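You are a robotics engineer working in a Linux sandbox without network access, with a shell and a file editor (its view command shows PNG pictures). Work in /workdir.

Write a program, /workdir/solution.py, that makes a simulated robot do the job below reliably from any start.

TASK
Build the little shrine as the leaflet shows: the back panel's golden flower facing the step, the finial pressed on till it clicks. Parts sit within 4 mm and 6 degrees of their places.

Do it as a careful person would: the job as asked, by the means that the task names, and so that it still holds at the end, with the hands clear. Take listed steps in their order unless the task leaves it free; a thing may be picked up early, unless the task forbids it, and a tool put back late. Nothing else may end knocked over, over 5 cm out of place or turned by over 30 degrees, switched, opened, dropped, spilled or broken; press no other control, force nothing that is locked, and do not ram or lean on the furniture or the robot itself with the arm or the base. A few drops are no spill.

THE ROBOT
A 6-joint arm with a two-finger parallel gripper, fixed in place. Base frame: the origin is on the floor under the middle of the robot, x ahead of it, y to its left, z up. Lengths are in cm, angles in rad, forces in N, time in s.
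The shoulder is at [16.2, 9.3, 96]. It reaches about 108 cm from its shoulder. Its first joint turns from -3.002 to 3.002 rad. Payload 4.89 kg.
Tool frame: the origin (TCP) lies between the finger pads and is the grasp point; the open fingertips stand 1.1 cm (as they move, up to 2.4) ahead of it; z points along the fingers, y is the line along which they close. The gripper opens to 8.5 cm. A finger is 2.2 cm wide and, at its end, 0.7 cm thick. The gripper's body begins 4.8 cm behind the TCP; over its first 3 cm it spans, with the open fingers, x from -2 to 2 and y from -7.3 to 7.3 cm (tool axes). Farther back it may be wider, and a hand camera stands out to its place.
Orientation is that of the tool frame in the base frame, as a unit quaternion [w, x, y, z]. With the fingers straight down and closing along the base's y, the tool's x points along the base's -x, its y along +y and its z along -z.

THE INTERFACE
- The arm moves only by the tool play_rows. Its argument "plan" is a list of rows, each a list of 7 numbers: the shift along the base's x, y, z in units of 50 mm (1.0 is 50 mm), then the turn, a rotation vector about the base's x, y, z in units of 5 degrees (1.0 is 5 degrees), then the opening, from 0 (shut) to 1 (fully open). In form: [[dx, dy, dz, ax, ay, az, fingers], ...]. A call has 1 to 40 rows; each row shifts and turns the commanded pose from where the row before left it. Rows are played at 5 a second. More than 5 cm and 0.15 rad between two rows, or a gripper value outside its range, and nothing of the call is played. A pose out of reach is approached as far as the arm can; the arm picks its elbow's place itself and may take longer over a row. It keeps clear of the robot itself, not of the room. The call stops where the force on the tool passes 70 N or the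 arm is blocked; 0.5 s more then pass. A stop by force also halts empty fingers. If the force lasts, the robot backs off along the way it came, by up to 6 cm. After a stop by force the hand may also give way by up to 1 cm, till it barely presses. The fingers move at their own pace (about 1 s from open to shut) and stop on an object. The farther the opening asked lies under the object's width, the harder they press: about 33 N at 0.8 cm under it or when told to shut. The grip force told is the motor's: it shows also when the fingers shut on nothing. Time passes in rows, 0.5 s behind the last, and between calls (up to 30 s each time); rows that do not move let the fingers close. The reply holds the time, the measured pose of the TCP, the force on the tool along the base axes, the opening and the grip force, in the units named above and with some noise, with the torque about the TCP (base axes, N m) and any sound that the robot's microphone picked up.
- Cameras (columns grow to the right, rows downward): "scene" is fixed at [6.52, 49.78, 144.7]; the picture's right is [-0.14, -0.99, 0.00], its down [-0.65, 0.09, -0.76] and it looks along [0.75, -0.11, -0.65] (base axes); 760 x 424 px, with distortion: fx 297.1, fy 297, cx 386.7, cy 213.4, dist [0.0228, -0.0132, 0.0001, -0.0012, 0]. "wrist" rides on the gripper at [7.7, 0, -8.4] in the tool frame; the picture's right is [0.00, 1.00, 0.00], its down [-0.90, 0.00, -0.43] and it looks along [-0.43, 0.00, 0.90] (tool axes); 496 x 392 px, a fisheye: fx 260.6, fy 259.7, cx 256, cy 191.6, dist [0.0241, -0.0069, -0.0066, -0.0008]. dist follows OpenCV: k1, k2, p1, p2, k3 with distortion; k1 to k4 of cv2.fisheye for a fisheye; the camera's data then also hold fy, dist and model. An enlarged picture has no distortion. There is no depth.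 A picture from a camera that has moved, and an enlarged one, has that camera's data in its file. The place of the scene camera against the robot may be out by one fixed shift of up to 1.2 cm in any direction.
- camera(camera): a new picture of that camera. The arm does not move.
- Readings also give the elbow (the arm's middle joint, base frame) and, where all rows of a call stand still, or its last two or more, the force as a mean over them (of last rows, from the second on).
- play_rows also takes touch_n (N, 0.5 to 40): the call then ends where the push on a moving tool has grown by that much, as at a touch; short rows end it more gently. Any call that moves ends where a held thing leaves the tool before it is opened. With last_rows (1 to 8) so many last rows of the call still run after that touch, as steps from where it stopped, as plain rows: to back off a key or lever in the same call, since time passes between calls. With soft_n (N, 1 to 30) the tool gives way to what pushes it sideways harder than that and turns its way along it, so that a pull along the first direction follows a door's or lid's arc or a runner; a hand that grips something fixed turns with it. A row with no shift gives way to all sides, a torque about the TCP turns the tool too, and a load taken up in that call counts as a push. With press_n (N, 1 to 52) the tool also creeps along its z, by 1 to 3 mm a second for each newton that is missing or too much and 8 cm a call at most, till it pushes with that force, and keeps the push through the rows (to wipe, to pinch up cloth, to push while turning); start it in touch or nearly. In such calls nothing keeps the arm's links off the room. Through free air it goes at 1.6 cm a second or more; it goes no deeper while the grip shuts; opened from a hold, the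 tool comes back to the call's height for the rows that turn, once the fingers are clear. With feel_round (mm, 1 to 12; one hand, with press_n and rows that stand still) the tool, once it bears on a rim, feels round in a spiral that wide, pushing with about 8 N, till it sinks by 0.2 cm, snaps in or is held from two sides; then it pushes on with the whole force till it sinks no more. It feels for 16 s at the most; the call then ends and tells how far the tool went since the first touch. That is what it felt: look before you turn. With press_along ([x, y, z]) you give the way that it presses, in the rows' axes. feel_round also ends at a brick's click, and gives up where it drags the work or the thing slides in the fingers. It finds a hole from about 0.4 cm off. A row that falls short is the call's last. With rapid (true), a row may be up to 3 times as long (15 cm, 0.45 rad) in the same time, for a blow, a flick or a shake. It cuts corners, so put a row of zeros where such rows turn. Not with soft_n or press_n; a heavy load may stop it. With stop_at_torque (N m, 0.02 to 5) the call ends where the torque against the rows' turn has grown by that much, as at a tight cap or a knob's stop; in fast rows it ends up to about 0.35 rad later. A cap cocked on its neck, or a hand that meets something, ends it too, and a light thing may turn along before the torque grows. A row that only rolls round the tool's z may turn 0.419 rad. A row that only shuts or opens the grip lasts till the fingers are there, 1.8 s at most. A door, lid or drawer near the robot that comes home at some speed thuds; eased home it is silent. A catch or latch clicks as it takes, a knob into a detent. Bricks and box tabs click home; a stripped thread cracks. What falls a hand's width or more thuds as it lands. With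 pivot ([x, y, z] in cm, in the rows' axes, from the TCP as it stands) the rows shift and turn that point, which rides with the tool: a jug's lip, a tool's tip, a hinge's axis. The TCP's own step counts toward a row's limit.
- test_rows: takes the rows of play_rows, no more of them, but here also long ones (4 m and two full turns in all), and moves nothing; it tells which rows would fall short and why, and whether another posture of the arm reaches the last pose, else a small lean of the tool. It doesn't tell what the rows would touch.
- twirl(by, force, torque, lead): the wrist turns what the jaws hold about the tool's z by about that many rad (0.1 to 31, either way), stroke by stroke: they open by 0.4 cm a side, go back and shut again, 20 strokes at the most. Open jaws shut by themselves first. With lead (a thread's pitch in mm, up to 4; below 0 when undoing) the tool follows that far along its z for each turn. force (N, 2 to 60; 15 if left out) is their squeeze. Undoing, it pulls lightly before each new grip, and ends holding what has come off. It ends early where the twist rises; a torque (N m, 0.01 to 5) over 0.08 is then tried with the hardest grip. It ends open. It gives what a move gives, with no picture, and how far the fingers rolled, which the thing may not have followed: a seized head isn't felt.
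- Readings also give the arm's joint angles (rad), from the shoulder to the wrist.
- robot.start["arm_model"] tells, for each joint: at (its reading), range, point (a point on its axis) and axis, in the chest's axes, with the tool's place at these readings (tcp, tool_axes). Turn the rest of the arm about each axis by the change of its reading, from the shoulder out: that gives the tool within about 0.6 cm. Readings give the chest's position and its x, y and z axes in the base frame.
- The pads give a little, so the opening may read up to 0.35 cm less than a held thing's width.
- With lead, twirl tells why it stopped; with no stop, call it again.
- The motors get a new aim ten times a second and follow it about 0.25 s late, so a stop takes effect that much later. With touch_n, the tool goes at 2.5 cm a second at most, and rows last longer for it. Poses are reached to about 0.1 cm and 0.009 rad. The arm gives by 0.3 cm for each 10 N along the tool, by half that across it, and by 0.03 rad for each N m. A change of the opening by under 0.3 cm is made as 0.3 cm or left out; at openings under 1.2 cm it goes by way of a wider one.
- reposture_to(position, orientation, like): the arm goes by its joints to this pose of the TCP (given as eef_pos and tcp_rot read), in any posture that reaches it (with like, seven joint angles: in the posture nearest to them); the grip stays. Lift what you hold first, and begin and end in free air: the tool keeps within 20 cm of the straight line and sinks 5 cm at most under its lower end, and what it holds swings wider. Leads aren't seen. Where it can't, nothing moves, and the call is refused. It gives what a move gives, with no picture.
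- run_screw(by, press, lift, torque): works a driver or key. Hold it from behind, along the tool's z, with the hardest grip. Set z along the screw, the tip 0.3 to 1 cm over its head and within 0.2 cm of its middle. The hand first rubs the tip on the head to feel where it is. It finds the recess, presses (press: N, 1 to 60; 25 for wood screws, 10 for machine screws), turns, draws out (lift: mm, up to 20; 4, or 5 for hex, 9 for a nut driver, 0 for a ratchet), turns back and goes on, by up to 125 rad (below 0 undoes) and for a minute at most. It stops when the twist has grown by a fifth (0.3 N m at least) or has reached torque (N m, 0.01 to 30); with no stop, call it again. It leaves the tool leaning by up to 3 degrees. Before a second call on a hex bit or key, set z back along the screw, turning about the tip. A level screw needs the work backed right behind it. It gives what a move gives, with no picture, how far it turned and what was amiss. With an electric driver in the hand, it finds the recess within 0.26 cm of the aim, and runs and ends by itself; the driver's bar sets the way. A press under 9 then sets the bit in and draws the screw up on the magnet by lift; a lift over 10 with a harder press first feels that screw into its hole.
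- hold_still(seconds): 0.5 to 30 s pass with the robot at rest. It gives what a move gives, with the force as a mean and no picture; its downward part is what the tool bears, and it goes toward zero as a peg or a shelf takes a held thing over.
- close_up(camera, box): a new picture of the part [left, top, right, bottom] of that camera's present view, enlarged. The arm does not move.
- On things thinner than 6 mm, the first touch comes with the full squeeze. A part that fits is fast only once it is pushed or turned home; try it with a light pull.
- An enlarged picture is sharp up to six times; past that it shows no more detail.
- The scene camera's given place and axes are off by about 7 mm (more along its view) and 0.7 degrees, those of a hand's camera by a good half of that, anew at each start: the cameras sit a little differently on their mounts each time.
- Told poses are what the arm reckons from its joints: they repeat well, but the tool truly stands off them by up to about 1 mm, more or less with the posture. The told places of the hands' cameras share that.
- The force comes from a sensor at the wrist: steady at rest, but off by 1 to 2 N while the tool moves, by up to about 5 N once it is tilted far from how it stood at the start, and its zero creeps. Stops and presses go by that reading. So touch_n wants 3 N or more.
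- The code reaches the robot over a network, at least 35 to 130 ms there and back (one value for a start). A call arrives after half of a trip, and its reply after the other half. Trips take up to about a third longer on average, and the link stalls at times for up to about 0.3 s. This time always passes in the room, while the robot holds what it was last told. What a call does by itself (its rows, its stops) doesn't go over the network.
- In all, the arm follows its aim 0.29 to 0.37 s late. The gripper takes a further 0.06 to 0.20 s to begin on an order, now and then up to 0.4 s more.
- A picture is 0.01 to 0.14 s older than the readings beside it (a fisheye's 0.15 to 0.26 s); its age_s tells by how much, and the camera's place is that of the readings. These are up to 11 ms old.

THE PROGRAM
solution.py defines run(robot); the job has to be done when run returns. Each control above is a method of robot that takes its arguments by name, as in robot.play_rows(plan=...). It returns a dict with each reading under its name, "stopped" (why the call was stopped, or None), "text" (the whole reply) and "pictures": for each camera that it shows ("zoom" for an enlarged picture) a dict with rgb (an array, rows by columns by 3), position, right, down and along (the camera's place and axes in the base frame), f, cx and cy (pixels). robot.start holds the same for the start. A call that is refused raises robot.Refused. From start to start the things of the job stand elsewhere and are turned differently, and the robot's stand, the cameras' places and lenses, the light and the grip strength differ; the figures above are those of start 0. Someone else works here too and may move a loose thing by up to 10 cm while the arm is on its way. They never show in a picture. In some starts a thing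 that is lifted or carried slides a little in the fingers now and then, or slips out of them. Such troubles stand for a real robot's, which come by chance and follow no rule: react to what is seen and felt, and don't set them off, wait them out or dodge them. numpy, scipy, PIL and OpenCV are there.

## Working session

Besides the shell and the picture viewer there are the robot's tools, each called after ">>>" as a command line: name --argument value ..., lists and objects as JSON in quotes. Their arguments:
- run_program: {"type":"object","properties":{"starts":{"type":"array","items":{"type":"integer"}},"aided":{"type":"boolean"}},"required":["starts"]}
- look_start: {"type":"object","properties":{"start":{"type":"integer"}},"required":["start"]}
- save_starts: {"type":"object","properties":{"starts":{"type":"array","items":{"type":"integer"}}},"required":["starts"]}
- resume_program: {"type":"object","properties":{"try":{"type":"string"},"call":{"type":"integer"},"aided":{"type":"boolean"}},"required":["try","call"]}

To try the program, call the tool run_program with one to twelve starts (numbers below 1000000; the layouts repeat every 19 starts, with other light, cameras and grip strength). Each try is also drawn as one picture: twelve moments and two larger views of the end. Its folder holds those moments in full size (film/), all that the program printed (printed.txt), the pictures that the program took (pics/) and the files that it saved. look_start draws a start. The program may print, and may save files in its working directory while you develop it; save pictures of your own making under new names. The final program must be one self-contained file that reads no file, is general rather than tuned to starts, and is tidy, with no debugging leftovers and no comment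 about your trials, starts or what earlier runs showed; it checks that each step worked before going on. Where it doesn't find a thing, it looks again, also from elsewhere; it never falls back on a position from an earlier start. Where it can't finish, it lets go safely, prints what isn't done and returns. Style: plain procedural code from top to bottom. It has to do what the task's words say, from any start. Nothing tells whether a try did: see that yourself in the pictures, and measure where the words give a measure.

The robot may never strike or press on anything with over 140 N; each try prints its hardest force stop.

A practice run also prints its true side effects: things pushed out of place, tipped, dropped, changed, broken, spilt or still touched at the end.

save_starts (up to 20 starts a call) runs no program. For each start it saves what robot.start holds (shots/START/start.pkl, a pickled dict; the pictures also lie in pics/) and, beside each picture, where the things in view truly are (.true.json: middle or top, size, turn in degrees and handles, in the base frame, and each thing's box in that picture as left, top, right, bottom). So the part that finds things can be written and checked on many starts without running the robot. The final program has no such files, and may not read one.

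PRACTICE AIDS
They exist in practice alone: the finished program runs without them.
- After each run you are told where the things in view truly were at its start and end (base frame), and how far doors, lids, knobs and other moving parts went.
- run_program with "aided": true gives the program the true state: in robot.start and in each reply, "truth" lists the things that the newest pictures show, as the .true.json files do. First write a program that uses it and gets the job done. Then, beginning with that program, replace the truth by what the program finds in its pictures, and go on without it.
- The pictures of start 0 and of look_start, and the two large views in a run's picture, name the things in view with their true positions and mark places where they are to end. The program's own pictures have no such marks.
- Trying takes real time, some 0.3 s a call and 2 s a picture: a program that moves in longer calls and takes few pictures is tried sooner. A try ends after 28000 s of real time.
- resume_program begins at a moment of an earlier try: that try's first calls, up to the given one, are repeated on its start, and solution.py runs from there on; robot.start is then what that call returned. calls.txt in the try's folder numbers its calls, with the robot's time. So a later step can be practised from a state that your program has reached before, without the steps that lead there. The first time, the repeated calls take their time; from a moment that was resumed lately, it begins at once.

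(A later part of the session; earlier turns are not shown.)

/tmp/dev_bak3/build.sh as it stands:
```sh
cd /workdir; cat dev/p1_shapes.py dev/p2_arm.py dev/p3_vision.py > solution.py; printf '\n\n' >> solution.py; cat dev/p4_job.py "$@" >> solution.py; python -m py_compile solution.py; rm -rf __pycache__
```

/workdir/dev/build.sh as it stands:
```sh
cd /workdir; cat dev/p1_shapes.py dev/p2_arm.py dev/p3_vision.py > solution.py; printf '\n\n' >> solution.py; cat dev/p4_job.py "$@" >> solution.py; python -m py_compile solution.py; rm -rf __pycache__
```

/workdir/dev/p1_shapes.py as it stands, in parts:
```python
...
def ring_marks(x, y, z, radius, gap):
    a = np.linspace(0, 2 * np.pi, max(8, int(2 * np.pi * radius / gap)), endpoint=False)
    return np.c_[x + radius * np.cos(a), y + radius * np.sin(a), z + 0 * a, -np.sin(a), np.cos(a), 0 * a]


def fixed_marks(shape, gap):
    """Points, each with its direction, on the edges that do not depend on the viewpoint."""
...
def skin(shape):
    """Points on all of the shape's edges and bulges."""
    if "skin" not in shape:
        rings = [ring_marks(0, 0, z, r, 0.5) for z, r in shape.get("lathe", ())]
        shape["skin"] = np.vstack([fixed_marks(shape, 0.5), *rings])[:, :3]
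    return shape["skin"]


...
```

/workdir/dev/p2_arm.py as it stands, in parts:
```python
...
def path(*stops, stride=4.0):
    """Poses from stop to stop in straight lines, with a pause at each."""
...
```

```bash
cd /workdir && sed -n 1,420p dev/p4_job.py
```

```text
# ---------------------------------------------------------------- the things on the table
# turns: how many ways round a part looks alike (0: any); grip: height and width of the place to
# hold it by; holds: (heading, tilt) of the hand on it, best first; depth: how far it goes in or on;
# sight: how much round its seat is looked at closely; aside: where it hangs meanwhile, so that the
# camera sees past it (along and across the heading); rest: the height of its foot in the tray;
# racked: how much of it the rack hides; lies: the (lean, spin) that it may have after a fall;
# pinches: (height, axis, width) of the places to take it by then.

def part(count, turns, grip=None, holds=(), depth=0.0, sight=0.0, aside=(0, 0), colour=None,
         rest=TRAY_Z, racked=-1.0, lies=(), pinches=()):
    return SimpleNamespace(**locals())


ALONG = [(heading, tilt) for tilt in (15, 25, 5, 35, -5) for heading in (0, 180)]
FROM_FRONT = [(-90, -tilt) for tilt in (45, 50, 55)]
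PARTS = {
    "plinth": part(1, 1, rest=PLINTH_Z, racked=-4),
    "roof": part(1, 2, (3.15, 5.6), FROM_FRONT, 1.8, 12, (18, 0),
                 lies=[(0, 0), (12, 0), (12, 90)], pinches=[(2.6, 0, 5.6), (2.6, 1, 5.6)]),
    "panel": part(1, 1, (8.3, 0.6), ALONG, 1.4, 3, (0, -1.5), "red", racked=1.25,
                  lies=[(lean, spin) for lean in (0, 90, 108) for spin in (90, -90)], pinches=[(8.3, 1, 0.6)]),
    "pillar": part(4, 0, (10.2, 2.2), [(0, tilt) for tilt in (20, 30, 40, 5)], 1.2, 4, rest=TRAY_Z + 0.2, racked=1.25,
                   lies=[(0, 0), (75, 0), (90, 0), (105, 0)], pinches=[(10.2, 1, 2.2), (6, 1, 1.65), (1.6, 1, 2.2)]),
    "rail": part(2, 2, (3.4, 0.6), ALONG, 1.4, 3, (0, -1.5), "green", racked=1.25,
                 lies=[(0, 90), (70, 90), (90, 90), (110, 90)], pinches=[(3.4, 1, 0.6), (3.4, 0, 7), (2.45, 2, 4.8)]),
    "tier": part(1, 4, (1.8, 4.6), FROM_FRONT, 0.9, 4.5, (6, 0),
                 lies=[(0, 0), (20, 0), (90, 0), (150, 0)], pinches=[(0.7, 1, 4.6)]),
    "dome": part(1, 0, (1.8, 4.1), FROM_FRONT, 1.0, 3.5, (5.5, 0),
                 lies=[(0, 0), (25, 0), (100, 0), (120, 0), (140, 0)], pinches=[(0.8, 1, 4.1)]),
    "finial": part(1, 0, (2.0, 1.9), FROM_FRONT, 0.8, 2.5, (3.5, 0),
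                   lies=[(0, 0), (30, 0), (90, 0), (115, 0)], pinches=[(1.6, 1, 1.9)]),
}
STEPS = [("panel", "plinth", shift(0, 5.2, -1.4)),
         *[("rail", "plinth", shift(x, 0, -1.4) @ turn(z=90 * DEG)) for x in (7.2, -7.2)],
         *[("pillar", "plinth", shift(x, y, -1.2)) for x, y in CORNERS],
         ("roof", "plinth", shift(z=9.5)), ("tier", "roof", shift(z=3.3)),
         ("dome", "tier", shift(z=1.9)), ("finial", "dome", shift(z=2.6))]
AROUND = np.array([(x, y, 0) for y in (0, -16, 14) for x in (-25, 25, 0)] + [(-45, -4, 0), (45, -4, 0)])
STANDING = [1, 1, 0.02, 0.002, 0.002, 0.1]
ANY_WAY = [1, 1, 1, 0.25, 0.25, 0.25]
SEEN, LIKELY, SURE = 0.42, 0.5, 0.68
HOVER = 1.8

things = []
load = SimpleNamespace(thing=None, hold=None, first_hold=None, origin=None)


class Thing:
    def __init__(self, kind, pose, quality=1.0, fallen=False):
        self.kind, self.spec, self.shape = kind, PARTS[kind], SHAPES[kind]
        self.pose, self.quality, self.fallen, self.placed = pose, quality, fallen, False


def placed(kind):
    return next(k for k in things if k.placed and k.kind == kind)


def is_missing(kind, quality=0.0):
    return sum(k.kind == kind and (k.placed or k.quality > quality) for k in things) < PARTS[kind].count


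def others_than(thing, view):
    """The shapes that may hide this thing."""
    others = [(k.shape, k.pose) for k in things if k is not thing and norm((k.pose - thing.pose)[:2, 3]) < 20]
    return others + [(load.thing.shape, view.tool @ load.hold)] if load.thing else others


def is_clear(T, margin):
    """Whether the hand and its load keep the margin from every thing and from the trays."""
    bodies = [(hand_shape(round(arm.width, 1), True), T)]
    if load.thing:
        bodies.append((load.thing.shape, T @ load.hold))
    return all(bottom_of(a, A) > TABLE_Z + 2.3 * margin
               and not any(overlap(a, A, k.shape, k.pose, margin) for k in things) for a, A in bodies)


def travel(T):
    """Rise as far as the things between call for, cross over and come down at the pose."""
    start = arm.aim
    for height in np.arange(min(start[2, 3], T[2, 3]), 116, 2):
        stops = [within_reach(shift(z=max(0, height - A[2, 3])) @ A) for A in (start, T)] + [T]
        poses = [within_reach(A) for A in path(*stops, stride=2.0)[:-3]] + [T] * 3
        if all(is_clear(A, min(1.5, 0.4 * min(norm((A - end)[:3, 3]) for end in (start, T)) - 0.3)) for A in poses):
            break
    poses = [within_reach(A) for A in path(*stops, stride=3.0 if load.thing else 4.0)[:-3]] + [T] * 3
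    return play([B for A, C in zip([start] + poses, poses) for B in between(A, C, 4.9)])


# ---------------------------------------------------------------- finding things

def look_at(point, radius, distance, swing=0, tilt=10, aside=0.0):
    """Bring the camera to this distance from the point, swung round it by some degrees, and look."""
    heading = np.arctan2(point[1], point[0] - BASE_AXIS[0]) + swing * DEG
    R = hand_turn(heading, tilt * DEG)
    sight = hand_turn(heading, (tilt + 16) * DEG)[:3, 2]
    T = shift(*point - distance * sight - carry(R, camera.place[:3, 3])) @ R @ shift(y=aside)
    poses = [within_reach(shift(z=rise) @ T) for rise in range(0, 21, 2)]
    travel(next((k for k in poses if is_clear(k, 2.0)), poses[-1]))
    return take_view(point, radius)


def detect(view, kind, middle, half):
    """New things of this kind that stand in the square round the middle; doubtful ones get a close-up."""
    spec, shape = PARTS[kind], SHAPES[kind]
    cell, step = (12, 0.5 if kind == "plinth" else 0.4) if spec.turns else (3, 0.25)
    yaws = np.arange(0, 360 / spec.turns, 6) * DEG if spec.turns else [0]
    poses = [shift(middle[0] + x, middle[1] + y, spec.rest) @ turn(z=a) for x, y, _ in grid(half, cell) for a in yaws]
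    if spec.colour:
        view = only_near(view, spec.colour, 0.45 * pixels_per_cm(view, poses[len(poses) // 2]))
    doubt = STANDING if things else [1, 1, 0.7, 0.01, 0.01, 0.1]
    guesses = scan(view, shape, poses, grid(cell / 2, step), step, lowest=spec.racked)[:6 + 3 * spec.count]
    fits = [fit(view, shape, T, doubt, lowest=spec.racked, reach=step + 0.1) for T in guesses]
    tried, found = [], []
    for T, quality in sorted(fits, key=lambda k: -k[1]):
        if quality < LIKELY - 0.05 or len(tried) > spec.count:
            break
        if any(norm((T - k.pose)[:2, 3]) < 3 or overlap(shape, T, k.shape, k.pose, 0) for k in things + tried):
            continue
        tried.append(Thing(kind, T))
        if quality < SURE:
            close = take_view(middle_of(shape, T), size_of(shape) + 1)
            T, quality = fit(close, shape, T, doubt, others_than(tried[-1], close), spec.racked)
        if quality > LIKELY:
            found.append(Thing(kind, T, quality))
    return found


def best_fit(view, thing, span, swing, doubt, lowest=-np.inf):
    """Search the view for a thing, up to span cm and swing degrees off its last known pose."""
    step, others = 0.15 if span < 3 else 0.3, others_than(thing, view)
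    yaws = np.arange(-swing, swing + 1, 3) * DEG if thing.spec.turns else [0]
    cell = np.clip(span * 2, step, 1.2 if len(yaws) == 1 else 8)
    level = level_frame(thing.shape, thing.pose)
    poses = [shift(*k) @ thing.pose @ level @ turn(z=a) @ inv(level) for k in grid(span, cell) for a in yaws]
    guesses = [thing.pose] + scan(view, thing.shape, poses, grid(cell / 2, step), step, others, lowest)[:3 * (span > 0)]
    return max((fit(view, thing.shape, T, doubt, others, lowest, 0.2) for T in guesses), key=lambda k: k[1])


def calibrate(plinth):
    """Work out the camera's error and the plinth's pose from several sides; says whether they agree."""
    pairings = []
    for swing, tilt, aside in ((-140, -36, 0), (-50, 12, -9), (-50, 12, 9), (40, 17, -9), (40, 17, 9)):
        view = look_at(plinth.pose[:3, 3], 14, 27, swing, tilt, aside)
        fits = [best_fit(view, Thing("plinth", plinth.pose @ turn(z=a)), 2.4, 3, [1, 1, 0.7, 0.01, 0.01, 0.1])
                for a in (0, np.pi)]
        plinth.pose, quality = max(fits, key=lambda k: k[1])
        if quality < LIKELY:
            return False
        pairings.append(match(view, plinth.shape, plinth.pose, 0))
    level = shift(*plinth.pose[:2, 3], PLINTH_Z) @ turn(z=yaw_of(plinth.pose))
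    d = adjust(pairings, level, np.zeros(12), [2, 2, 1e-4, 1e-5, 1e-5, 0.1, 1, 1, 1, 0.02, 0.02, 0.02], 14)
    plinth.pose, camera.error = level @ from_six(d[:6]), from_six(d[6:])
    return all(match(k.view, plinth.shape, plinth.pose, 0).quality > 0.8 * k.quality for k in pairings)


def find_plinth():
    for spot in [(75, 0), (60, 35), (60, -35), (50, 0)] * 2:
        camera.error = np.eye(4)
        for plinth in detect(look_at(np.array([*spot, PLINTH_Z]), 36, 52), "plinth", spot, 24):
            if calibrate(plinth):
                plinth.placed = True
                things.append(plinth)
                return
    raise Unfinished("the plinth is not to be found")


def survey(middle, swings=(0, -35)):
    """Take stock anew of the parts that stand round this point; while any are missing, from a second side too."""
    middle = middle[:2]
    things[:] = [k for k in things if k.placed or k.fallen or norm(k.pose[:2, 3] - middle) > 18]
    for swing in swings:
        wanted = [kind for kind in PARTS if is_missing(kind, 1 if swing == swings[0] else 0.6)]
        if wanted:
            view = look_at(np.array([*middle, TRAY_Z + 3]), 22, 44, swing)
        for kind in wanted:
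            things.extend(detect(view, kind, middle, 15))
            alike = sorted((k for k in things if k.kind == kind), key=lambda k: -k.quality - k.placed)
            things[:] = [k for k in things if k not in alike[PARTS[kind].count:]]
        near = [k.pose[:2, 3] for k in things if not k.placed and norm(k.pose[:2, 3] - middle) < 18]
        middle = np.mean([middle, *near], axis=0)


def landing_points(middle, goal, step):
    """Where a part may have come down round the middle: on the table, on what is built, or at its goal."""
    points = grid(14, step) + [*middle[:2], 0]
    heights = np.arange(TABLE_Z + 0.25, 95, 0.25)
    columns = points[:, None] + np.outer(heights, [0, 0, 1])
    solid = np.any([is_inside(k.shape, carry(inv(k.pose), columns), 0.01) for k in things if k.placed], axis=0)
    tops = points + np.outer((solid * heights).max(1), [0, 0, 1])
    return np.vstack([columns[:, 0], tops[solid.any(1)], grid(2, step) + goal[:3, 3] + [0, 0, 0.5]])


def find_fallen(kind, middle, goal):
    """Look from two sides for a part that lies or leans somewhere round the middle."""
    spec, shape, step = PARTS[kind], SHAPES[kind], 0.3
    known = [(k.shape, k.pose) for k in things]
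    views = [look_at(np.array([*middle[:2], PLINTH_Z]), 18, 38, swing, 12) for swing in (-55, 55)]
    for view in views:
        discount(view, known)
    points = landing_points(middle, goal, step)
    origin = np.array([*middle[:2], PLINTH_Z])
    stride = np.clip(35 / size_of(shape), 5, 20)
    slanted = [(lean, spin) for lean in (25, 45, 62, 125) for spin in ((0, 90, -90) if spec.turns else (0,))]
    fits = []
    for lies in (spec.lies, slanted):
        poses = [resting(shape, turn(z=a * DEG) @ turn(y=lean * DEG) @ turn(z=spin * DEG), origin) for lean, spin in lies
                 for a in (np.arange(0, 360, stride) if lean or spec.turns else [0])]
        for view, other in (views, views[::-1]):
            for T in scan(view, shape, poses, points - origin, step)[:10]:
                T = fit(view, shape, T, ANY_WAY, known, reach=0.4)[0]
                ray = middle_of(shape, T) - view.told[:3, 3]
                depths = np.outer(np.arange(-3, 3, 0.15), ray / norm(ray))
                for T in scan(other, shape, [T], depths, step, known) or [T]:
                    fits.append(fit(view, shape, T, ANY_WAY, known, reach=0.35, also=[other]))
        fits = [(T, quality) for T, quality in fits if bottom_of(shape, T) > TABLE_Z - 0.4
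                and not any(overlap(shape, T, k.shape, k.pose, -0.25) for k in things if k.kind != "plinth")]
        T, quality = max(fits, key=lambda k: k[1], default=(None, 0))
        if quality > 0.6:
            break
    if quality < SEEN:
        return
    close = take_view(middle_of(shape, T), size_of(shape) + 1)
    T = fit(close, shape, T, [0.3, 0.3, 0.3, 0.1, 0.1, 0.1], known, also=views[:1])[0]
    gap = min((z - bottom_of(shape, T) for z in (TABLE_Z, TRAY_Z, PLINTH_Z)), key=abs)
    things.append(Thing(kind, shift(z=gap * (abs(gap) < 0.3)) @ T, quality, fallen=True))


def search(kind, goal, point, dropped):
    """Look for a missing part round the point, then all round the plinth: in the trays, or fallen."""
    spots = [point, *carry(placed("plinth").pose, AROUND)]
    for spot in [] if dropped else spots[:3]:
        if is_missing(kind):
            survey(spot)
    for spot in spots:
        if is_missing(kind):
            find_fallen(kind, spot, goal)
    for spot in spots:
        if is_missing(kind):
            survey(spot, (35, 0))


# ---------------------------------------------------------------- choosing a hold

def can_hold(thing, T, width, ways):
    """Whether the hand gets to this pose on the thing, from so many cm back, without leaning to the leaflet."""
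    hand = hand_shape(round(width + 1.0, 1), True)
    heights, is_finger = carry(T, skin(hand))[:, 2], skin(hand)[:, 2] > tip_length(width + 1.0) - 3.2
    return (T[:3, 2] @ placed("plinth").pose[:3, 1] > -0.35 and abs(T[2, 1]) < 0.45
            and heights.min() > TABLE_Z - 0.1 and heights[~is_finger].min() > TABLE_Z + 1.5
            and reachable(T) and reachable(shift(z=2.5) @ T)
            and not any(overlap(hand, T @ shift(z=-way), k.shape, k.pose, 0.15)
                        for way in ways for k in things if k is not thing))


def clear_of_floor(thing, pose, grasp, width):
    """The grasp, raised as far as the fingertips need to clear what the thing lies on; None if they then miss it."""
    corners = np.array([(x, y * (width / 2 + 0.7), tip_length(width)) for x in (-1.1, 1.1) for y in (-1, 1)])
    tips, floor = carry(pose @ grasp, corners), bottom_of(thing.shape, pose)
    if (abs(carry(inv(placed("plinth").pose), tips)[:, :2]) < [9.7, 7.7]).all(1).any():
        floor = max(floor, PLINTH_Z)
    rise = max(0, floor + 0.17 - tips[:, 2].min())
    return inv(pose) @ shift(z=rise) @ pose @ grasp if rise < 1.7 else None


def alike_poses(thing):
    """The thing's pose in all the ways round that look alike."""
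    count = thing.spec.turns or 12
    upright = np.arctan2(thing.pose[2, 1], thing.pose[2, 0]) if not thing.spec.turns else 0
    return [thing.pose @ turn(z=upright + k * 2 * np.pi / count) for k in range(count)]


def plan_hold(thing, goal):
    """A hold that works both where the thing is and at its goal: the thing's pose, as turned
    for that hold, the tool in the thing's frame, the width, and the goal's turn."""
    spec, standing = thing.spec, lean_of(thing.pose) < 20 * DEG
    height, width = spec.grip
    starts = alike_poses(thing)
    if spec.turns:
        ends = [turn(z=k * 2 * np.pi / spec.turns) for k in range(spec.turns)]
    else:
        ends = [turn(z=a * DEG) for a in (0, 15, -15, 30, -30, 45, 60, 90)]
        if standing:
            starts = [thing.pose @ turn(z=yaw_of(goal @ k) - yaw_of(thing.pose)) for k in ends]
    for offset in (0, 0.25 * width, 0.4 * width) if spec.turns and width > 1 else (0,):
        for heading, tilt in spec.holds:
            def faces_well(T):
                return abs(wrap(yaw_of(T) + 135 * DEG * (tilt < -10))) < 80 * DEG

            usual = shift(0, -offset, height) @ hand_turn(heading * DEG, tilt * DEG) @ shift(z=1.1 - tip_length(width))
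            for start in starts:
                grasp = clear_of_floor(thing, start, usual, width)
                if grasp is None or (standing and not faces_well(start @ grasp)):
                    continue
                if can_hold(thing, start @ grasp, width, (0, 3, 6)):
                    for end in ends:
                        if faces_well(goal @ end @ grasp) and can_hold(thing, goal @ end @ grasp, width, (0, 3)):
                            return start, grasp, width, end
    return None


def plan_rescue(thing):
    """The same for a thing that has to be set down first, on the table in front of the plinth: upright
    if that can be done in one move, else lying with its top to the front. Gives that pose last."""
    spec, plinth = thing.spec, placed("plinth").pose
    holds = []
    for tilt in (0, 10, -10, 20, -20, 30, -30, 40, -40, 48, -48, 55, -55, 62, -62):
        for start in alike_poses(thing):
            for (height, axis, width), sign in [(k, sign) for k in spec.pinches for sign in (1, -1)]:
                x, y, z = sign * start[:3, axis]
                T = (shift(*carry(start, np.array([0, 0, height]))) @ turn(z=np.arctan2(-x, y)) @ turn(x=np.arcsin(z))
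                     @ hand_turn(0, tilt * DEG) @ shift(z=1.1 - tip_length(width)))
                grasp = clear_of_floor(thing, start, inv(start) @ T, width) if abs(z) < 0.45 else None
                if grasp is not None and can_hold(thing, start @ grasp, width, (0, 3, 6)):
                    holds.append((start, grasp, width))
    spot = carry(plinth, np.array([0, -17.0, TABLE_Z - PLINTH_Z]))
    upright = [0] * (thing.kind != "pillar") + [25] * (thing.kind in ("tier", "dome"))
    lying = 90 if spec.racked > 0 else lean_of(thing.pose) / DEG
    for lean, yaw in [(lean, yaw) for lean in upright for yaw in (0, 180, 90, -90, 45, -45, 135, -135)] + [
            (lying, yaw) for yaw in (-90, -120, -60, 0, 180)]:
        for start, grasp, width in holds:
            spin = np.round(np.arctan2(start[2, 1], -start[2, 0]) / (90 * DEG)) * 90 * DEG * bool(lean)
            target = resting(thing.shape, turn(z=yaw_of(plinth) + yaw * DEG) @ turn(y=lean * DEG) @ turn(z=spin), spot)
            if abs((target @ grasp)[2, 1]) < 0.05 and can_hold(thing, target @ grasp, width, (0, 3)):
                return start, grasp, width, target
    return None


# ---------------------------------------------------------------- picking and placing

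def open_to(width):
    arm.opening = min(1.0, width / FULL_OPENING)


def pick(thing, grasp, width):
    """Look at the thing from close by, take it and lift it out; says whether it is in the hand."""
    open_to(width + 1.6)
    for _ in range(3):
        travel(within_reach(thing.pose @ grasp @ shift(z=-7)))
        view = take_view(middle_of(thing.shape, thing.pose), size_of(thing.shape) + 1)
        before = thing.pose
        doubt = [1, 1, 0.04, 0.02, 0.02, 0.15] if thing.fallen else STANDING
        thing.pose, quality = best_fit(view, thing, 1.2, 6, doubt, -1 if thing.fallen else thing.spec.racked)
        if quality < SEEN:
            return False
        if norm((thing.pose - before)[:3, 3]) < 0.5:
            break
    T = thing.pose @ grasp
    arm.aim = arm.pose
    arrived = go(T @ shift(z=-4), touch_n=12) and go(T, stride=0.5, touch_n=8)
    if arrived:
        settle(T)
        hold = inv(arm.pose) @ thing.pose
        grip(0)
    if not arrived or abs(arm.width - width + 0.1) > 0.35:
        grip(width + 1.6)
        go(arm.aim @ shift(z=-7))
        return False
    things.remove(thing)
    pitch = to_six(hold @ grasp)[4]
    load.hold = load.first_hold = shift(hold[0, 3], inv(grasp)[1, 3] * (abs(inv(grasp)[1, 3]) > 1), hold[2, 3]) @ turn(y=pitch) @ inv(turn(*to_six(grasp)[3:]))
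    load.thing, load.origin, arm.held_width = thing, arm.pose @ load.hold, arm.width
    go(shift(z=3.5) @ arm.aim, stride=0.5)
    return True


def measure_hold():
    """Fit the held part anew: it may have sunk in the fingers, or swung about the pads."""
    thing = load.thing
    view = take_view(middle_of(thing.shape, arm.pose @ load.hold), size_of(thing.shape) + 0.5)
    others = [(k.shape, k.pose) for k in things]
    prior = view.tool @ load.first_hold
    pads = shift(*carry(view.tool, np.array([0, 0, tip_length(arm.width) - 1.1]))) @ turn(z=yaw_of(view.tool))
    about = inv(prior) @ pads
    edge_on = arm.width < 1
    doubt = [0.04 if edge_on else 0.2, 0.1, 0.5, 0.005, 0.08, 0.005]
    poses = [pads @ turn(y=a * DEG) @ inv(about) for a in np.arange(-24, 25, 1.5)]
    slides = np.array([(x, 0, z) for x in ([0] if edge_on else np.arange(-0.4, 0.5, 0.1))
                       for z in np.arange(-2, 0.8, 0.1)]) @ pads[:3, :3].T
    guesses = [view.tool @ load.hold] + scan(view, thing.shape, poses, slides, 0.1, others)[:4]
    fits = [fit(view, thing.shape, T, doubt, others, reach=0.15, prior=prior, about=about) for T in guesses]
    T, quality = max(fits, key=lambda k: k[1] + 0.05 * (k is fits[0]))
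    load.hold = inv(view.tool) @ T
    return quality


def move_built(support, T):
    """Put the support at this pose, and move all that is built along with it."""
    change = T @ inv(support.pose)
    for k in things:
        if k.placed:
            k.pose = change @ k.pose


def measure_support(support, point, radius):
    """Fit the plinth or the topmost part anew: first as a whole, then closely round the point.

    Says whether it stands where it did; if it does not, the plinth is sought from farther off."""
    whole = 0.75 * size_of(support.shape)
    view = take_view(point, max(radius, whole))
    T, quality = best_fit(view, support, 0.6, 0, [1, 1, 1e-4, 1e-5, 1e-5, 0.05])
    if quality < SEEN:
        plinth = placed("plinth")
        T, quality = best_fit(look_at(plinth.pose[:3, 3], 24, 42), plinth, 12, 30, STANDING)
        if quality > LIKELY:
            move_built(plinth, T)
        return False
    move_built(support, T)
    if radius < whole:
        view = take_view(point, radius)
        move_built(support, best_fit(view, support, 0, 0, [0.1, 0.1, 1e-4, 1e-5, 1e-5, 0.001])[0])
    return True


def tool_over(goal, height, along=0.0, across=0.0):
    """The tool's pose with the held part this high over the goal, and this far off it."""
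    T = shift(z=height) @ goal @ inv(load.hold)
    return shift(*carry(turn(z=yaw_of(T)), np.array([along, across, 0]))) @ T


def lower_onto(goal, depth):
```

```bash
cd /workdir && sed -n '421,$p' dev/p4_job.py; cat dev/debug.py; cat dev/exp.py
```

```text
    """Lower the held part by feel; says whether it came to rest at the goal's height."""
    above = tool_over(goal, depth + 0.7)
    arm.aim = arm.pose
    if go(above, stride=0.4, touch_n=6):
        settle(above, load.hold[:3, 3])
        go(shift(z=-depth - 1.4) @ arm.aim, stride=0.1, touch_n=6 if depth else 3)
    return -0.5 < (arm.pose @ load.hold - goal)[2, 3] < 0.3


def let_go(pose):
    """Open the fingers on the held part, which is at this pose, and draw back."""
    thing, load.thing, arm.held_width = load.thing, None, 0.0
    thing.pose = pose
    things.append(thing)
    grip(arm.width + 1.1)
    go(arm.aim @ shift(z=-6), stride=1.0)


def put_down(pose):
    """Set the held part down at this pose, on the table or in its rack."""
    depth = 0 if load.thing.fallen else max(load.thing.spec.racked, 0)
    for across in (0, 0.08, -0.08, 0) if depth else (0,):
        travel(tool_over(pose, depth + HOVER))
        measure_hold()
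        if lower_onto(tool_over(pose, 0, 0, across) @ load.hold, depth):
            break
    let_go(pose)


def place(support, seat):
    """Set the held part on its seat and let go of it, or else put it back; says whether it went home."""
    spec = load.thing.spec
    for along, across in ((0, 0), (0, 0), (0.09, 0), (-0.09, 0), (0, 0.08), (0, -0.08)):
        goal = support.pose @ seat
        travel(within_reach(tool_over(goal, spec.depth + HOVER, *spec.aside)))
        measure_hold()
        point = goal[:3, 3] + [0, 0, 0 if spec.aside[0] else spec.depth]
        if spec.aside[1]:
            point -= (load.thing.shape["boxes"][0][2] + 0.5) * turn(z=yaw_of(arm.pose))[:3, 0]
        if not measure_support(support, point, spec.sight):
            continue
        goal = support.pose @ seat
        travel(tool_over(goal, spec.depth + HOVER))
        if spec.aside[0]:
            measure_hold()
        if lower_onto(tool_over(goal, 0, along, across) @ load.hold, spec.depth):
            let_go(goal)
            return True
        go(shift(z=(tool_over(goal, spec.depth + HOVER) - arm.aim)[2, 3]) @ arm.aim, stride=0.5)
    put_down(load.origin)
    return False


def is_seated(thing):
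    """Look whether the part sits where it should, and neither high nor aslant."""
    view = take_view(middle_of(thing.shape, thing.pose), size_of(thing.shape) + 1.5)
    others = others_than(thing, view)
    seated = fit(view, thing.shape, thing.pose, [0.1, 0.1, 0.1, 0.01, 0.01, 0.02], others, reach=0.15)[1]
    poses = [thing.pose @ turn(y=a * DEG) for a in range(-12, 13, 3)]
    for guess in scan(view, thing.shape, poses, np.outer(np.arange(0.5, 2.2, 0.1), [0, 0, 1]), 0.1, others)[:1]:
        T, raised = fit(view, thing.shape, guess, [0.1, 0.1, 0.1, 0.03, 0.03, 0.03], others, reach=0.15)
        if raised > seated + 0.1 and (T - thing.pose)[2, 3] > 0.4:
            return False
    return seated > SEEN


def build(kind, support, seat):
    """Bring a part of this kind to its seat on the support; one that goes astray is sought and taken anew."""
    point, dropped = carry(placed("plinth").pose, AROUND[2]), False
    for _ in range(10):
        goal = support.pose @ seat
        search(kind, goal, point, dropped)
        loose = sorted((k for k in things if k.kind == kind and not k.placed),
                       key=lambda k: (not k.fallen, (inv(placed("plinth").pose) @ k.pose)[0, 3]))
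        if not loose:
            raise Unfinished(f"no {kind} is to be found")
        plans = ((k, planner, planner(k, goal)) for k in loose
                 for planner in (plan_hold, lambda k, _: plan_rescue(k))[:1 + k.fallen])
        thing, planner, plan = next((k for k in plans if k[2]), (loose[0], None, None))
        try:
            if plan:
                thing.pose, grasp, width, end = plan
                if pick(thing, grasp, width):
                    if planner is not plan_hold:
                        put_down(end)
                    elif place(support, seat @ end):
                        thing.fallen = not is_seated(thing)
                        if not thing.fallen:
                            thing.placed = True
                            return
            else:
                thing.fallen = True
            things.remove(thing)
        except Slipped:
            thing.pose, thing.fallen = arm.pose @ load.hold, True
            load.thing, arm.held_width = None, 0.0
        point, dropped = middle_of(thing.shape, thing.pose), thing.fallen
    raise Unfinished(f"the {kind} could not be brought home")


def press_finial():
    """Press on the finial's tip with one shut fingertip, harder and harder till it clicks."""
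    finial, heading = placed("finial"), yaw_of(arm.pose)
    arm.opening = 0.0
    for tilt in (0, -5, -10, -15):
        T = shift(*finial.pose[:3, 3] + [0, 0, 3.6]) @ hand_turn(heading, tilt * DEG) @ shift(0, 0.35, -tip_length(0))
        if reachable(shift(z=2) @ T):
            break
    for _ in range(2):
        travel(shift(z=2) @ T)
        if not go(shift(z=-0.6) @ T, stride=0.1, touch_n=4):
            for force in (10, 17, 24, 31, 38, 45, 52):
                if "snap" not in arm.heard:
                    read(arm.robot.play_rows(plan=[[0] * 7] * 8, press_n=force, press_along=[0, 0, -1]))
        go(shift(z=7) @ arm.aim, stride=1.0)
        if "snap" in arm.heard:
            return
    raise Unfinished("the finial has not clicked")


def check_shrine():
    """Stand back and look whether the tower is still in place."""
    look_at(placed("tier").pose[:3, 3], 12, 28, -90, -30)
    astray = [kind for kind in ("roof", "tier", "dome", "finial") if not is_seated(placed(kind))]
    if astray:
        raise Unfinished("out of place: " + ", ".join(astray))


def run(robot):
    arm.robot = robot
    read(robot.start)
    arm.aim = arm.pose
    camera.lens = robot.start["pictures"]["wrist"]
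    camera.place = inv(arm.pose) @ told_pose(camera.lens)
    try:
        find_plinth()
        for tray in AROUND[:2]:
            survey(carry(placed("plinth").pose, tray))
        for kind, support, seat in STEPS:
            build(kind, placed(support), seat)
        press_finial()
        check_shrine()
        print("The shrine is built.")
    except (Unfinished, robot.Refused) as why:
        print("Not done:", why)
        if load.thing:
            with suppress(Slipped, robot.Refused):
                put_down(load.origin)


# ---- debug
import pickle, traceback, time
np.set_printoptions(precision=2, suppress=True, linewidth=170)
LOG = open('log.txt', 'w'); SHOTS = []; VIEWS = []
def log(*a):
    print('[%5.1f]' % (arm.reply['time'] if arm.reply else 0), *a, file=LOG, flush=True)
def six(T): 
    d = to_six(T); return '(%.2f %.2f %.2f|%.1f %.1f %.1f)' % (*d[:3], *d[3:] / DEG)
def overlay(view, items, label):
    im = view.rgb.copy()
    for shape, T, others in items:
        P, at, n = seen_marks(view, shape, T, float(2 ** np.round(np.log2(7 / pixels_per_cm(view, T)))), others)
        for u, v in at: cv2.circle(im, (int(round(u * 16)), int(round(v * 16))), 9, (0, 255, 255), -1, cv2.LINE_AA, 4)
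    cv2.putText(im, '%d %s' % (len(SHOTS), label), (4, 16), 0, .55, (255, 255, 255), 2)
    cv2.imwrite('o%03d.jpg' % len(SHOTS), im[..., ::-1], [1, 92]); SHOTS.append(label)
    return len(SHOTS) - 1
def keep(view, **k):
    VIEWS.append(dict(rgb=view.rgb, f=view.f, middle=view.middle, told=view.told, tool=view.tool, width=arm.width, error=camera.error,
        things=[(t.kind, t.pose, t.placed) for t in things], load=(load.thing.kind, load.hold) if load.thing else None, shot=len(SHOTS) - 1, **k))
RECENT = []; LAST = [None]; GOAL = []
def wrapf(name):
    def deco(g):
        f = globals()[name]; globals()[name] = lambda *a, **k: g(f, *a, **k)
    return deco
@wrapf('take_view')
def _(f, *a): LAST[0] = f(*a); RECENT[:] = RECENT[-3:] + [LAST[0]]; return LAST[0]
@wrapf('play')
def _(f, poses, **k):
    ok = f(poses, **k)
    if poses and not ok and k.get('touch_n') not in (3, 4, 6): log('   play', k, ok, 'miss', six(inv(poses[-1]) @ arm.pose), 'F', np.array(arm.reply['contact_force']), np.array(arm.reply['wrist_torque']), str(arm.reply['stopped'])[8:44], [l for l in arm.reply if 'sound' in l or 'reach' in l] or '', arm.reply.get('sound', ''),
        'REL ' + six(inv(GOAL[0].pose @ GOAL[1]) @ arm.pose @ load.hold) if load.thing and GOAL else '')
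    elif 'sound' in arm.reply['text']: log('   sound', arm.reply['text'][-150:])
    return ok
@wrapf('settle')
def _(f, T, point=np.zeros(3)):
    t = arm.reply['time']; f(T, point)
    if load.thing: log('   settle', (carry(T, point) - carry(arm.pose, point)) @ T[:3, :3], to_six(inv(T) @ arm.pose)[3:] / DEG, '%.1fs' % (arm.reply['time'] - t))
@wrapf('grip')
def _(f, w):
    f(w)
    if not w: log('   grip', w, arm.width, arm.reply['grip_force'], 'F', np.array(arm.reply['contact_force']))
@wrapf('best_fit')
def _(f, view, thing, span, *a):
    T, q = f(view, thing, span, *a)
    if things:
        n = overlay(view, [(thing.shape, T, others_than(thing, view))], '%s %.2f' % (thing.kind, q)); keep(view, what='fit', kind=thing.kind, T=T, before=thing.pose)
        log('  #%d fit' % n, thing.kind, 'q %.2f' % q, six(inv(thing.pose) @ T))
    return T, q
@wrapf('measure_hold')
def _(f, *a):
    h = load.hold; q = f(*a); v = LAST[0]
    n = overlay(v, [(load.thing.shape, v.tool @ load.hold, ())], 'hold %.2f' % q); keep(v, what='hold', kind=load.thing.kind, T=v.tool @ load.hold, before=v.tool @ h, first=load.first_hold)
    log('  #%d hold' % n, np.round(q, 2), six(inv(h) @ load.hold), arm.width, true_of(load.thing.kind, v.tool @ load.hold)); return q
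def true_of(kind, T):
    c = [t for t in TRUTH if kind in t['name'] and 'tray' not in t['name']]
    if not c: return ''
    m = carry(T, np.array([0, 0, dict(panel=4.9, rail=2.4, pillar=6.25, roof=2.15, tier=1.45, dome=1.7, finial=1.8)[kind]])); t = min(c, key=lambda t: norm(m - t['centre']))
    return 'true-est %s tilt %s/%.0f' % ((t['centre'] - m) @ turn(z=yaw_of(arm.pose))[:3, :3], t.get('tilt'), lean_of(T) / DEG)
FITS = []
@wrapf('fit')
def _(f, *a, **k): FITS[:] = FITS[-3:] + [f(*a, **k)]; return FITS[-1]
@wrapf('is_seated')
def _(f, t):
    T = t.pose; ok = f(t); v = LAST[0]
    n = overlay(v, [(t.shape, FITS[-2][0], others_than(t, v))], 'seated %s' % ok); keep(v, what='seated', kind=t.kind, T=T)
    log('  #%d seated' % n, t.kind, ok, '%.2f %.2f' % (FITS[-2][1], FITS[-1][1]), six(inv(T) @ FITS[-2][0]), 'NOTE' if not ok or FITS[-2][1] < max(.6, FITS[-1][1] + .05) else ''); return ok
@wrapf('put_down')
def _(f, p): log('NOTE put_down', six(p)); return f(p)
def true_pose(kind, T):
    c = [t for t in TRUTH if kind in t['name'] and 'tray' not in t['name']]
    if not c: return ''
    m = middle_of(SHAPES[kind], T); t = min(c, key=lambda t: norm(m - t['centre']))
    return 'true-est %s tilt %s' % (t['centre'] - m, t.get('tilt'))
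@wrapf('find_fallen')
def _(f, kind, middle, goal):
    n = len(things); t0 = time.process_time(); RECENT.clear(); f(kind, middle, goal); t = things[-1] if len(things) > n else None
    for v in RECENT[:2]: k = overlay(v, [(t.shape, t.pose, ())] if t else [], 'fallen'); keep(v, what='fallen', kind=kind, at=middle, goal=goal, found=t and t.pose, truth=[x for x in TRUTH if kind in x['name']])
    log('NOTE #%d fallen' % k, kind, t and 'q %.2f at %s lean %.0f bottom %.2f %s' % (t.quality, carry(inv(placed('plinth').pose), middle_of(t.shape, t.pose)).round(1), lean_of(t.pose) / DEG, bottom_of(t.shape, t.pose), true_pose(kind, t.pose)), '%.0fs' % (time.process_time() - t0))
def hand_of(T): return 'yaw %.0f tilt %.0f' % (yaw_of(T) / DEG, 180 - lean_of(T) / DEG) + ('u' if T[2, 0] > 0 else 'd')
@wrapf('plan_rescue')
def _(f, t):
    r = f(t); log('NOTE rescue', r and 'w %.1f %s -> %s lean %.0f' % (r[2], hand_of(r[0] @ r[1]), hand_of(r[3] @ r[1]), lean_of(r[3]) / DEG)); return r
@wrapf('lower_onto')
def _(f, g, d):
    ok = f(g, d); r = inv(g) @ arm.pose @ load.hold; log('   lowered', ok, six(r), 'NOTE' if not ok or abs(r[2, 3]) > .2 else ''); return ok
@wrapf('calibrate')
def _(f, p): ok = f(p); log('calibrate', ok, six(p.pose), six(camera.error)); return ok
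@wrapf('survey')
def _(f, *a):
    f(*a); n = overlay(LAST[0], [(t.shape, t.pose, ()) for t in things], 'survey'); keep(LAST[0], what='survey', at=a[0])
    log('#%d survey' % n, ' '.join('%s%.0f(%.0f,%.0f)' % (t.kind[:3], 100 * t.quality, *t.pose[:2, 3]) for t in things if not t.placed))
@wrapf('detect')
def _(f, v, kind, middle, half):
    r = f(v, kind, middle, half); LAST[0] = v
    for t in r:
        if TRUTH and not any(kind in k['name'] and 'tray' not in k['name'] and norm(t.pose[:2, 3] - k['centre'][:2]) < 1.5 for k in TRUTH): log('NOTE false', kind, '%.2f' % t.quality, t.pose[:2, 3])
    return r
@wrapf('plan_hold')
def _(f, t, g):
    r = f(t, g); log('plan', t.kind, r and (hand_of(r[0] @ r[1]) + ' -> ' + hand_of(g @ r[3] @ r[1])), 'NOTE' * t.fallen); return r
@wrapf('run')
def _(f, robot):
    try: f(robot)
    except Exception: log(traceback.format_exc()[-1500:]); print('EXC')
    log('end', time.process_time()); pickle.dump(VIEWS, open('views.pkl', 'wb'))
TRUTH = []; NCALL = [0]; CHECK = []
class Counted:
    def __init__(s, r): s.r = r; s.start = r.start; s.Refused = r.Refused
    def __getattr__(s, n):
        def g(**k):
            NCALL[0] += 1; r = getattr(s.r, n)(**k)
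            if 'truth' in r: TRUTH[:] = r['truth']
            if r.get('heard'): log('   HEARD', r['heard'], k.get('press_n', ''), 'call', NCALL[0])
            if r.get('stopped') and 'as much as was asked' not in r['stopped']: log('   STOPPED', r['stopped'][:150], r['eef_pos'], 'call', NCALL[0])
            return r
        return g
def checkpoint(tag, **k):
    log('CHECK', len(CHECK), tag, 'call', NCALL[0])
    CHECK.append(pickle.dumps(dict(call=NCALL[0], things=[(t.kind, t.pose, t.placed) for t in things], load=(load.thing.kind, load.hold) if load.thing else None,
        origin=load.origin, cam=vars(camera), aim=arm.aim, pose=arm.pose, width=arm.width, opening=arm.opening, **k)))
    open('check%d.pkl' % (len(CHECK) - 1), 'wb').write(CHECK[-1])
def restore(robot, path):
    c = pickle.load(open('/workdir/runs/' + path, 'rb')); arm.robot = Counted(robot); NCALL[0] = c['call']
    things[:] = [Thing(*t[:2]) for t in c['things']]; [setattr(k, 'placed', t[2]) for k, t in zip(things, c['things'])]; vars(camera).update(c['cam']); arm.aim, arm.pose, arm.width, arm.opening = c['aim'], c['pose'], c['width'], c['opening']
    arm.reply = dict(time=0)
    if c['load']: load.thing, load.hold, load.first_hold, load.origin = Thing(c['load'][0], np.eye(4)), c['load'][1], c['load'][1], c['origin']; arm.held_width = arm.width
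    return c
@wrapf('place')
def _(f, support, seat): GOAL[:] = support, seat; checkpoint('place ' + load.thing.kind, seat=seat, support=support.kind); return f(support, seat)
@wrapf('build')
def _(f, kind, *a): checkpoint('build ' + kind); return f(kind, *a)
@wrapf('run')
def _(f, robot): f(Counted(robot))


def run(robot):
    c = restore(robot, '017_start3/check5.pkl'); NCALL[0] = 75; read(robot.start); arm.aim = arm.pose
    try:
        p = middle_of(load.thing.shape, arm.pose @ load.hold); load.thing, arm.held_width = None, 0.0
        kind, support, seat = STEPS[2]
        search(kind, placed(support).pose @ seat, p, True)
        build(kind, placed(support), seat)
    except Exception: log(traceback.format_exc()[-1500:]); print('EXC')
    log('end', time.process_time()); pickle.dump(VIEWS, open('views.pkl', 'wb'))
```

```bash
cd /workdir && cat runs/018_start3/log.txt | cut -c1-190; cat dev/sum.py dev/show.py
```

```text
[161.7] NOTE #1 fallen rail q 0.62 at [-8.5  1.6  0.3] lean 91 bottom 77.00 true-est [ 0.07 -0.06 -0.04] tilt 90 10s
[161.7] CHECK 0 build rail call 80
[161.7] plan rail None NOTE
[161.7] NOTE rescue w 7.0 yaw -45 tilt 30d -> yaw -131 tilt 61u lean 0
[176.4]   #2 fit rail q 0.59 (0.03 0.05 -0.05|0.9 -0.5 -0.2)
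[183.5]    grip 0 7.0 22.6 F [-0.5 -0.8  0.4]
[185.9] NOTE put_down (74.86 -8.30 73.88|0.0 0.0 -40.8)
[197.8]   #3 hold 0.93 (-0.07 -0.10 -0.01|0.3 -0.0 0.1) 7.0 true-est [-0.07  0.07  0.05] tilt 1/1
[201.3]    settle [-0.04 -0.02 -0.03] [ 0.19 -0.27  0.22] 1.3s
[203.7]    lowered True (0.03 0.03 0.08|-0.2 0.2 0.1) 
[216.3] NOTE #5 fallen rail q 0.85 at [  0.1 -16.9  -0.7] lean 0 bottom 74.00 true-est [ 0.01 -0.1   0.06] tilt 0 10s
[216.3] plan rail yaw -41 tilt 15d -> yaw 49 tilt 15d NOTE
[229.8]   #6 fit rail q 0.90 (0.25 -0.02 -0.01|0.0 -0.2 0.5)
[238.0]    grip 0 0.6 21.6 F [ 0.  -0.9 -0.2]
[240.5] CHECK 1 place rail call 106
[245.2]   #7 hold 0.86 (0.07 -0.08 0.01|0.1 -0.9 -0.4) 0.6 true-est [-0.22 -0.02  0.09] tilt 0/1
[245.2]   #8 fit plinth q 0.81 (0.01 0.01 0.00|0.0 0.0 -0.0)
[245.2]   #9 fit plinth q 0.77 (-0.02 0.00 0.00|-0.0 0.0 -0.0)
[250.3]    settle [-0.04 -0.02  0.05] [ 0.12  0.03 -0.16] 1.3s
[253.6]    lowered False (-0.02 -0.06 1.22|0.2 0.1 0.1) NOTE
[256.8]   #10 hold 0.86 (0.00 0.00 0.00|0.0 0.0 0.0) 0.6 true-est [-0.26 -0.03  0.09] tilt 1/0
[256.8]   #11 fit plinth q 0.82 (0.02 0.04 0.00|0.0 0.0 0.0)
[256.8]   #12 fit plinth q 0.76 (-0.02 0.00 0.00|-0.0 0.0 -0.0)
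[260.6]    settle [-0.02 -0.04  0.05] [ 0.18 -0.06 -0.04] 0.0s
[264.0]    lowered False (0.02 -0.05 1.22|0.2 0.2 0.0) NOTE
[267.2]   #13 hold 0.84 (0.00 0.00 -0.00|0.0 -0.0 0.0) 0.6 true-est [-0.29  0.05  0.12] tilt 1/0
[267.2]   #14 fit plinth q 0.82 (0.02 -0.00 0.00|0.0 0.0 0.0)
[267.2]   #15 fit plinth q 0.78 (-0.02 -0.00 0.00|-0.0 0.0 -0.0)
[270.9]    settle [ 0.01 -0.01 -0.02] [-0.18  0.11 -0.01] 0.0s
[274.2]    lowered False (-0.01 -0.05 1.21|0.0 0.1 -0.1) NOTE
[277.4]   #16 hold 0.83 (-0.00 -0.00 0.00|-0.0 0.0 0.0) 0.6 true-est [-0.23 -0.03  0.06] tilt 1/0
[277.4]   #17 fit plinth q 0.81 (0.02 -0.03 0.00|0.0 0.0 -0.0)
[277.4]   #18 fit plinth q 0.76 (-0.02 -0.01 0.00|-0.0 0.0 -0.0)
[282.4]    settle [0.06 0.01 0.03] [-0.11  0.03  0.1 ] 1.2s
[285.7]    lowered False (0.07 -0.06 1.20|0.0 0.1 -0.1) NOTE
[288.9]   #19 hold 0.86 (-0.01 -0.00 0.01|-0.0 0.2 -0.0) 0.6 true-est [-0.21  0.01  0.1 ] tilt 1/0
[288.9]   #20 fit plinth q 0.81 (0.03 0.02 0.00|0.0 0.0 0.0)
[288.9]   #21 fit plinth q 0.77 (-0.02 -0.01 0.00|-0.0 0.0 -0.0)
[292.6]    settle [-0.03 -0.    0.03] [ 0.08  0.11 -0.05] 0.0s
[295.7]    lowered False (-0.04 -0.04 1.33|-0.2 -0.1 0.0) NOTE
[298.8]   #22 hold 0.87 (0.00 -0.00 -0.00|-0.0 -0.1 -0.0) 0.6 true-est [-0.24  0.04  0.11] tilt 2/0
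[298.8]   #23 fit plinth q 0.81 (0.01 -0.00 0.00|0.0 0.0 -0.0)
[298.8]   #24 fit plinth q 0.77 (-0.02 -0.00 0.00|-0.0 0.0 -0.0)
[302.6]    settle [0.01 0.   0.02] [-0.17  0.03 -0.02] 0.0s
[305.9]    lowered False (-0.01 -0.03 1.21|0.2 0.0 0.1) NOTE
[307.8] NOTE put_down (75.18 -8.47 73.88|0.4 -0.3 -40.1)
[312.7]   #25 hold 0.88 (0.07 0.02 -0.47|-0.2 -1.8 0.4) 0.6 true-est [-0.11  0.03  0.06] tilt 2/2
[318.3]    settle [0.05 0.02 0.04] [-0.05 -0.16 -0.02] 3.8s
[320.8]    lowered True (0.05 0.04 0.04|0.0 -0.2 0.0) 
[331.0] NOTE #27 fallen rail q 0.84 at [  0.2 -16.8  -0.7] lean 1 bottom 74.00 true-est [-0.01 -0.05  0.07] tilt 0 10s
[331.0] plan rail yaw -40 tilt 15d -> yaw 49 tilt 15d NOTE
[344.4]   #28 fit rail q 0.88 (0.23 -0.05 -0.01|-0.1 -0.1 0.3)
[352.6]    grip 0 0.6 21.6 F [-0.8 -0.7  0.6]
[355.0] CHECK 2 place rail call 177
[359.8]   #29 hold 0.87 (0.24 -0.04 -1.38|0.0 -4.4 -0.0) 0.6 true-est [-0.01 -0.06 -0.45] tilt 0/4
[359.8]   #30 fit plinth q 0.82 (0.00 0.01 0.00|0.0 0.0 0.1)
[359.8]   #31 fit plinth q 0.75 (-0.03 0.00 0.00|0.0 0.0 0.0)
[364.9]    settle [ 0.    0.04 -0.02] [-0.18 -0.33 -0.16] 1.3s
[367.3]    lowered False (-0.01 -0.08 1.56|0.1 -0.2 0.2) NOTE
[370.5]   #32 hold 0.84 (-0.06 -0.04 -0.33|0.1 2.6 -0.5) 0.6 true-est [-0.17  0.07 -0.07] tilt 5/3
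[370.5]   #33 fit plinth q 0.82 (0.06 -0.02 0.00|0.0 0.0 -0.1)
[370.5]   #34 fit plinth q 0.78 (-0.02 -0.00 0.00|-0.0 0.0 -0.0)
[375.6]    settle [0.05 0.04 0.05] [-0.07 -0.28  0.22] 1.2s
[378.8]    lowered False (0.04 -0.03 1.32|0.0 -0.2 -0.2) NOTE
[382.2]   #35 hold 0.93 (-0.13 0.00 0.03|-0.4 1.2 0.5) 0.6 true-est [-0.06 -0.03 -0.14] tilt 3/2
[382.2]   #36 fit plinth q 0.81 (-0.01 -0.01 0.00|0.0 0.0 -0.0)
[382.2]   #37 fit plinth q 0.76 (-0.02 -0.00 0.00|-0.0 0.0 -0.0)
[387.2]    settle [-0.01 -0.06 -0.06] [-0.38 -0.1  -0.21] 1.2s
[392.6]    lowered True (0.02 -0.02 0.18|0.3 -0.2 0.2) 
[396.5]   #38 seated rail True 0.87 0.69 (0.02 -0.03 0.04|0.2 -0.0 -0.3) 
[396.5] end 38.430575974
import sys,glob,re
for d in sorted(glob.glob('/workdir/runs/'+sys.argv[1])):
    L=open(d+'/log.txt').read().split('\n'); print('==',d[14:],L[-2][:30], open(d+'/printed.txt').read().strip()[:100]); cur=''; n=0; ns=0
    for l in L:
        m=re.search(r'CHECK (\d+) (\w+) (\w+) call (\d+)',l)
        if m: cur=f'{m[3]}[{m[1]}@{m[4]}]'; n=0; continue
        odd=False
        if ' play ' in l:
            if False: pass
            else: odd="touch_n': 4" not in l and not any('snap' in k for k in L[L.index(l)-1:L.index(l)])
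        m=re.search(r'(fit \w+ q|hold) ([\d.]+) \((\S+) (\S+) (\S+)\|(\S+) (\S+) (\S+)\)',l)
        if m: x=[abs(float(k)) for k in m.groups()[2:]]; odd=float(m[2])<.6 or max(x[:3])>(.17 if m[1]=='hold' else .45) or max(x[3:])>(1.5 if m[1]=='hold' else 2.5)
        if 'survey' in l: ns+=1; odd=ns>2 or (ns==2 and l.count('(')!=11)
        if 'HEARD' in l or 'STOPPED' in l or 'False (' in l or 'None' in l[:25] or 'NOTE' in l or not l.startswith('['): odd=bool(l)
        if odd: print('  ',cur,re.sub(r"\{'touch_n': (\d)\}|miss \([^)]*\)(?=.*REL)|in row \d+: the force on the tool\S* \S*|  +",lambda m:' t'+m[1] if m[1] else ' ',l[7:])[:190])
import sys,glob; sys.path.insert(0,'/workdir/dev')
from mont import *
d=sorted(glob.glob('/workdir/runs/'+sys.argv[1]))[-1]; n=[int(k) for k in sys.argv[2:]]
c=496 if len(n)<=6 else 400
mont([Image.open(f'{d}/o{k:03d}.jpg') for k in n],'/tmp/a.png',cols=min(len(n),3 if len(n)<=6 else 4),cell=(c,c))
```

```bash
cd /workdir && python - <<'E'
import sys; sys.path.insert(0,'dev'); from ed import sub
sub('p1_shapes.py','''    """Points on all of the shape's edges and bulges."""
    if "skin" not in shape:
        rings = [ring_marks(0, 0, z, r, 0.5) for z, r in shape.get("lathe", ())]
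        shape["skin"] = np.vstack([fixed_marks(shape, 0.5), *rings])[:, :3]
''','''    """Points on all of the shape's edges and bulges."""
    if "skin" not in shape:
        rings = [ring_marks(0, 0, z, r, 0.5) for z, r in shape.get("lathe", ())]
        shape["skin"] = np.vstack([fixed_marks(shape, 0.5), *rings, np.zeros(6)])[:, :3]
''')
E
sh dev/build.sh dev/debug.py; python -c "import solution" ; rm -f log.txt
```

```text
(no output)
```

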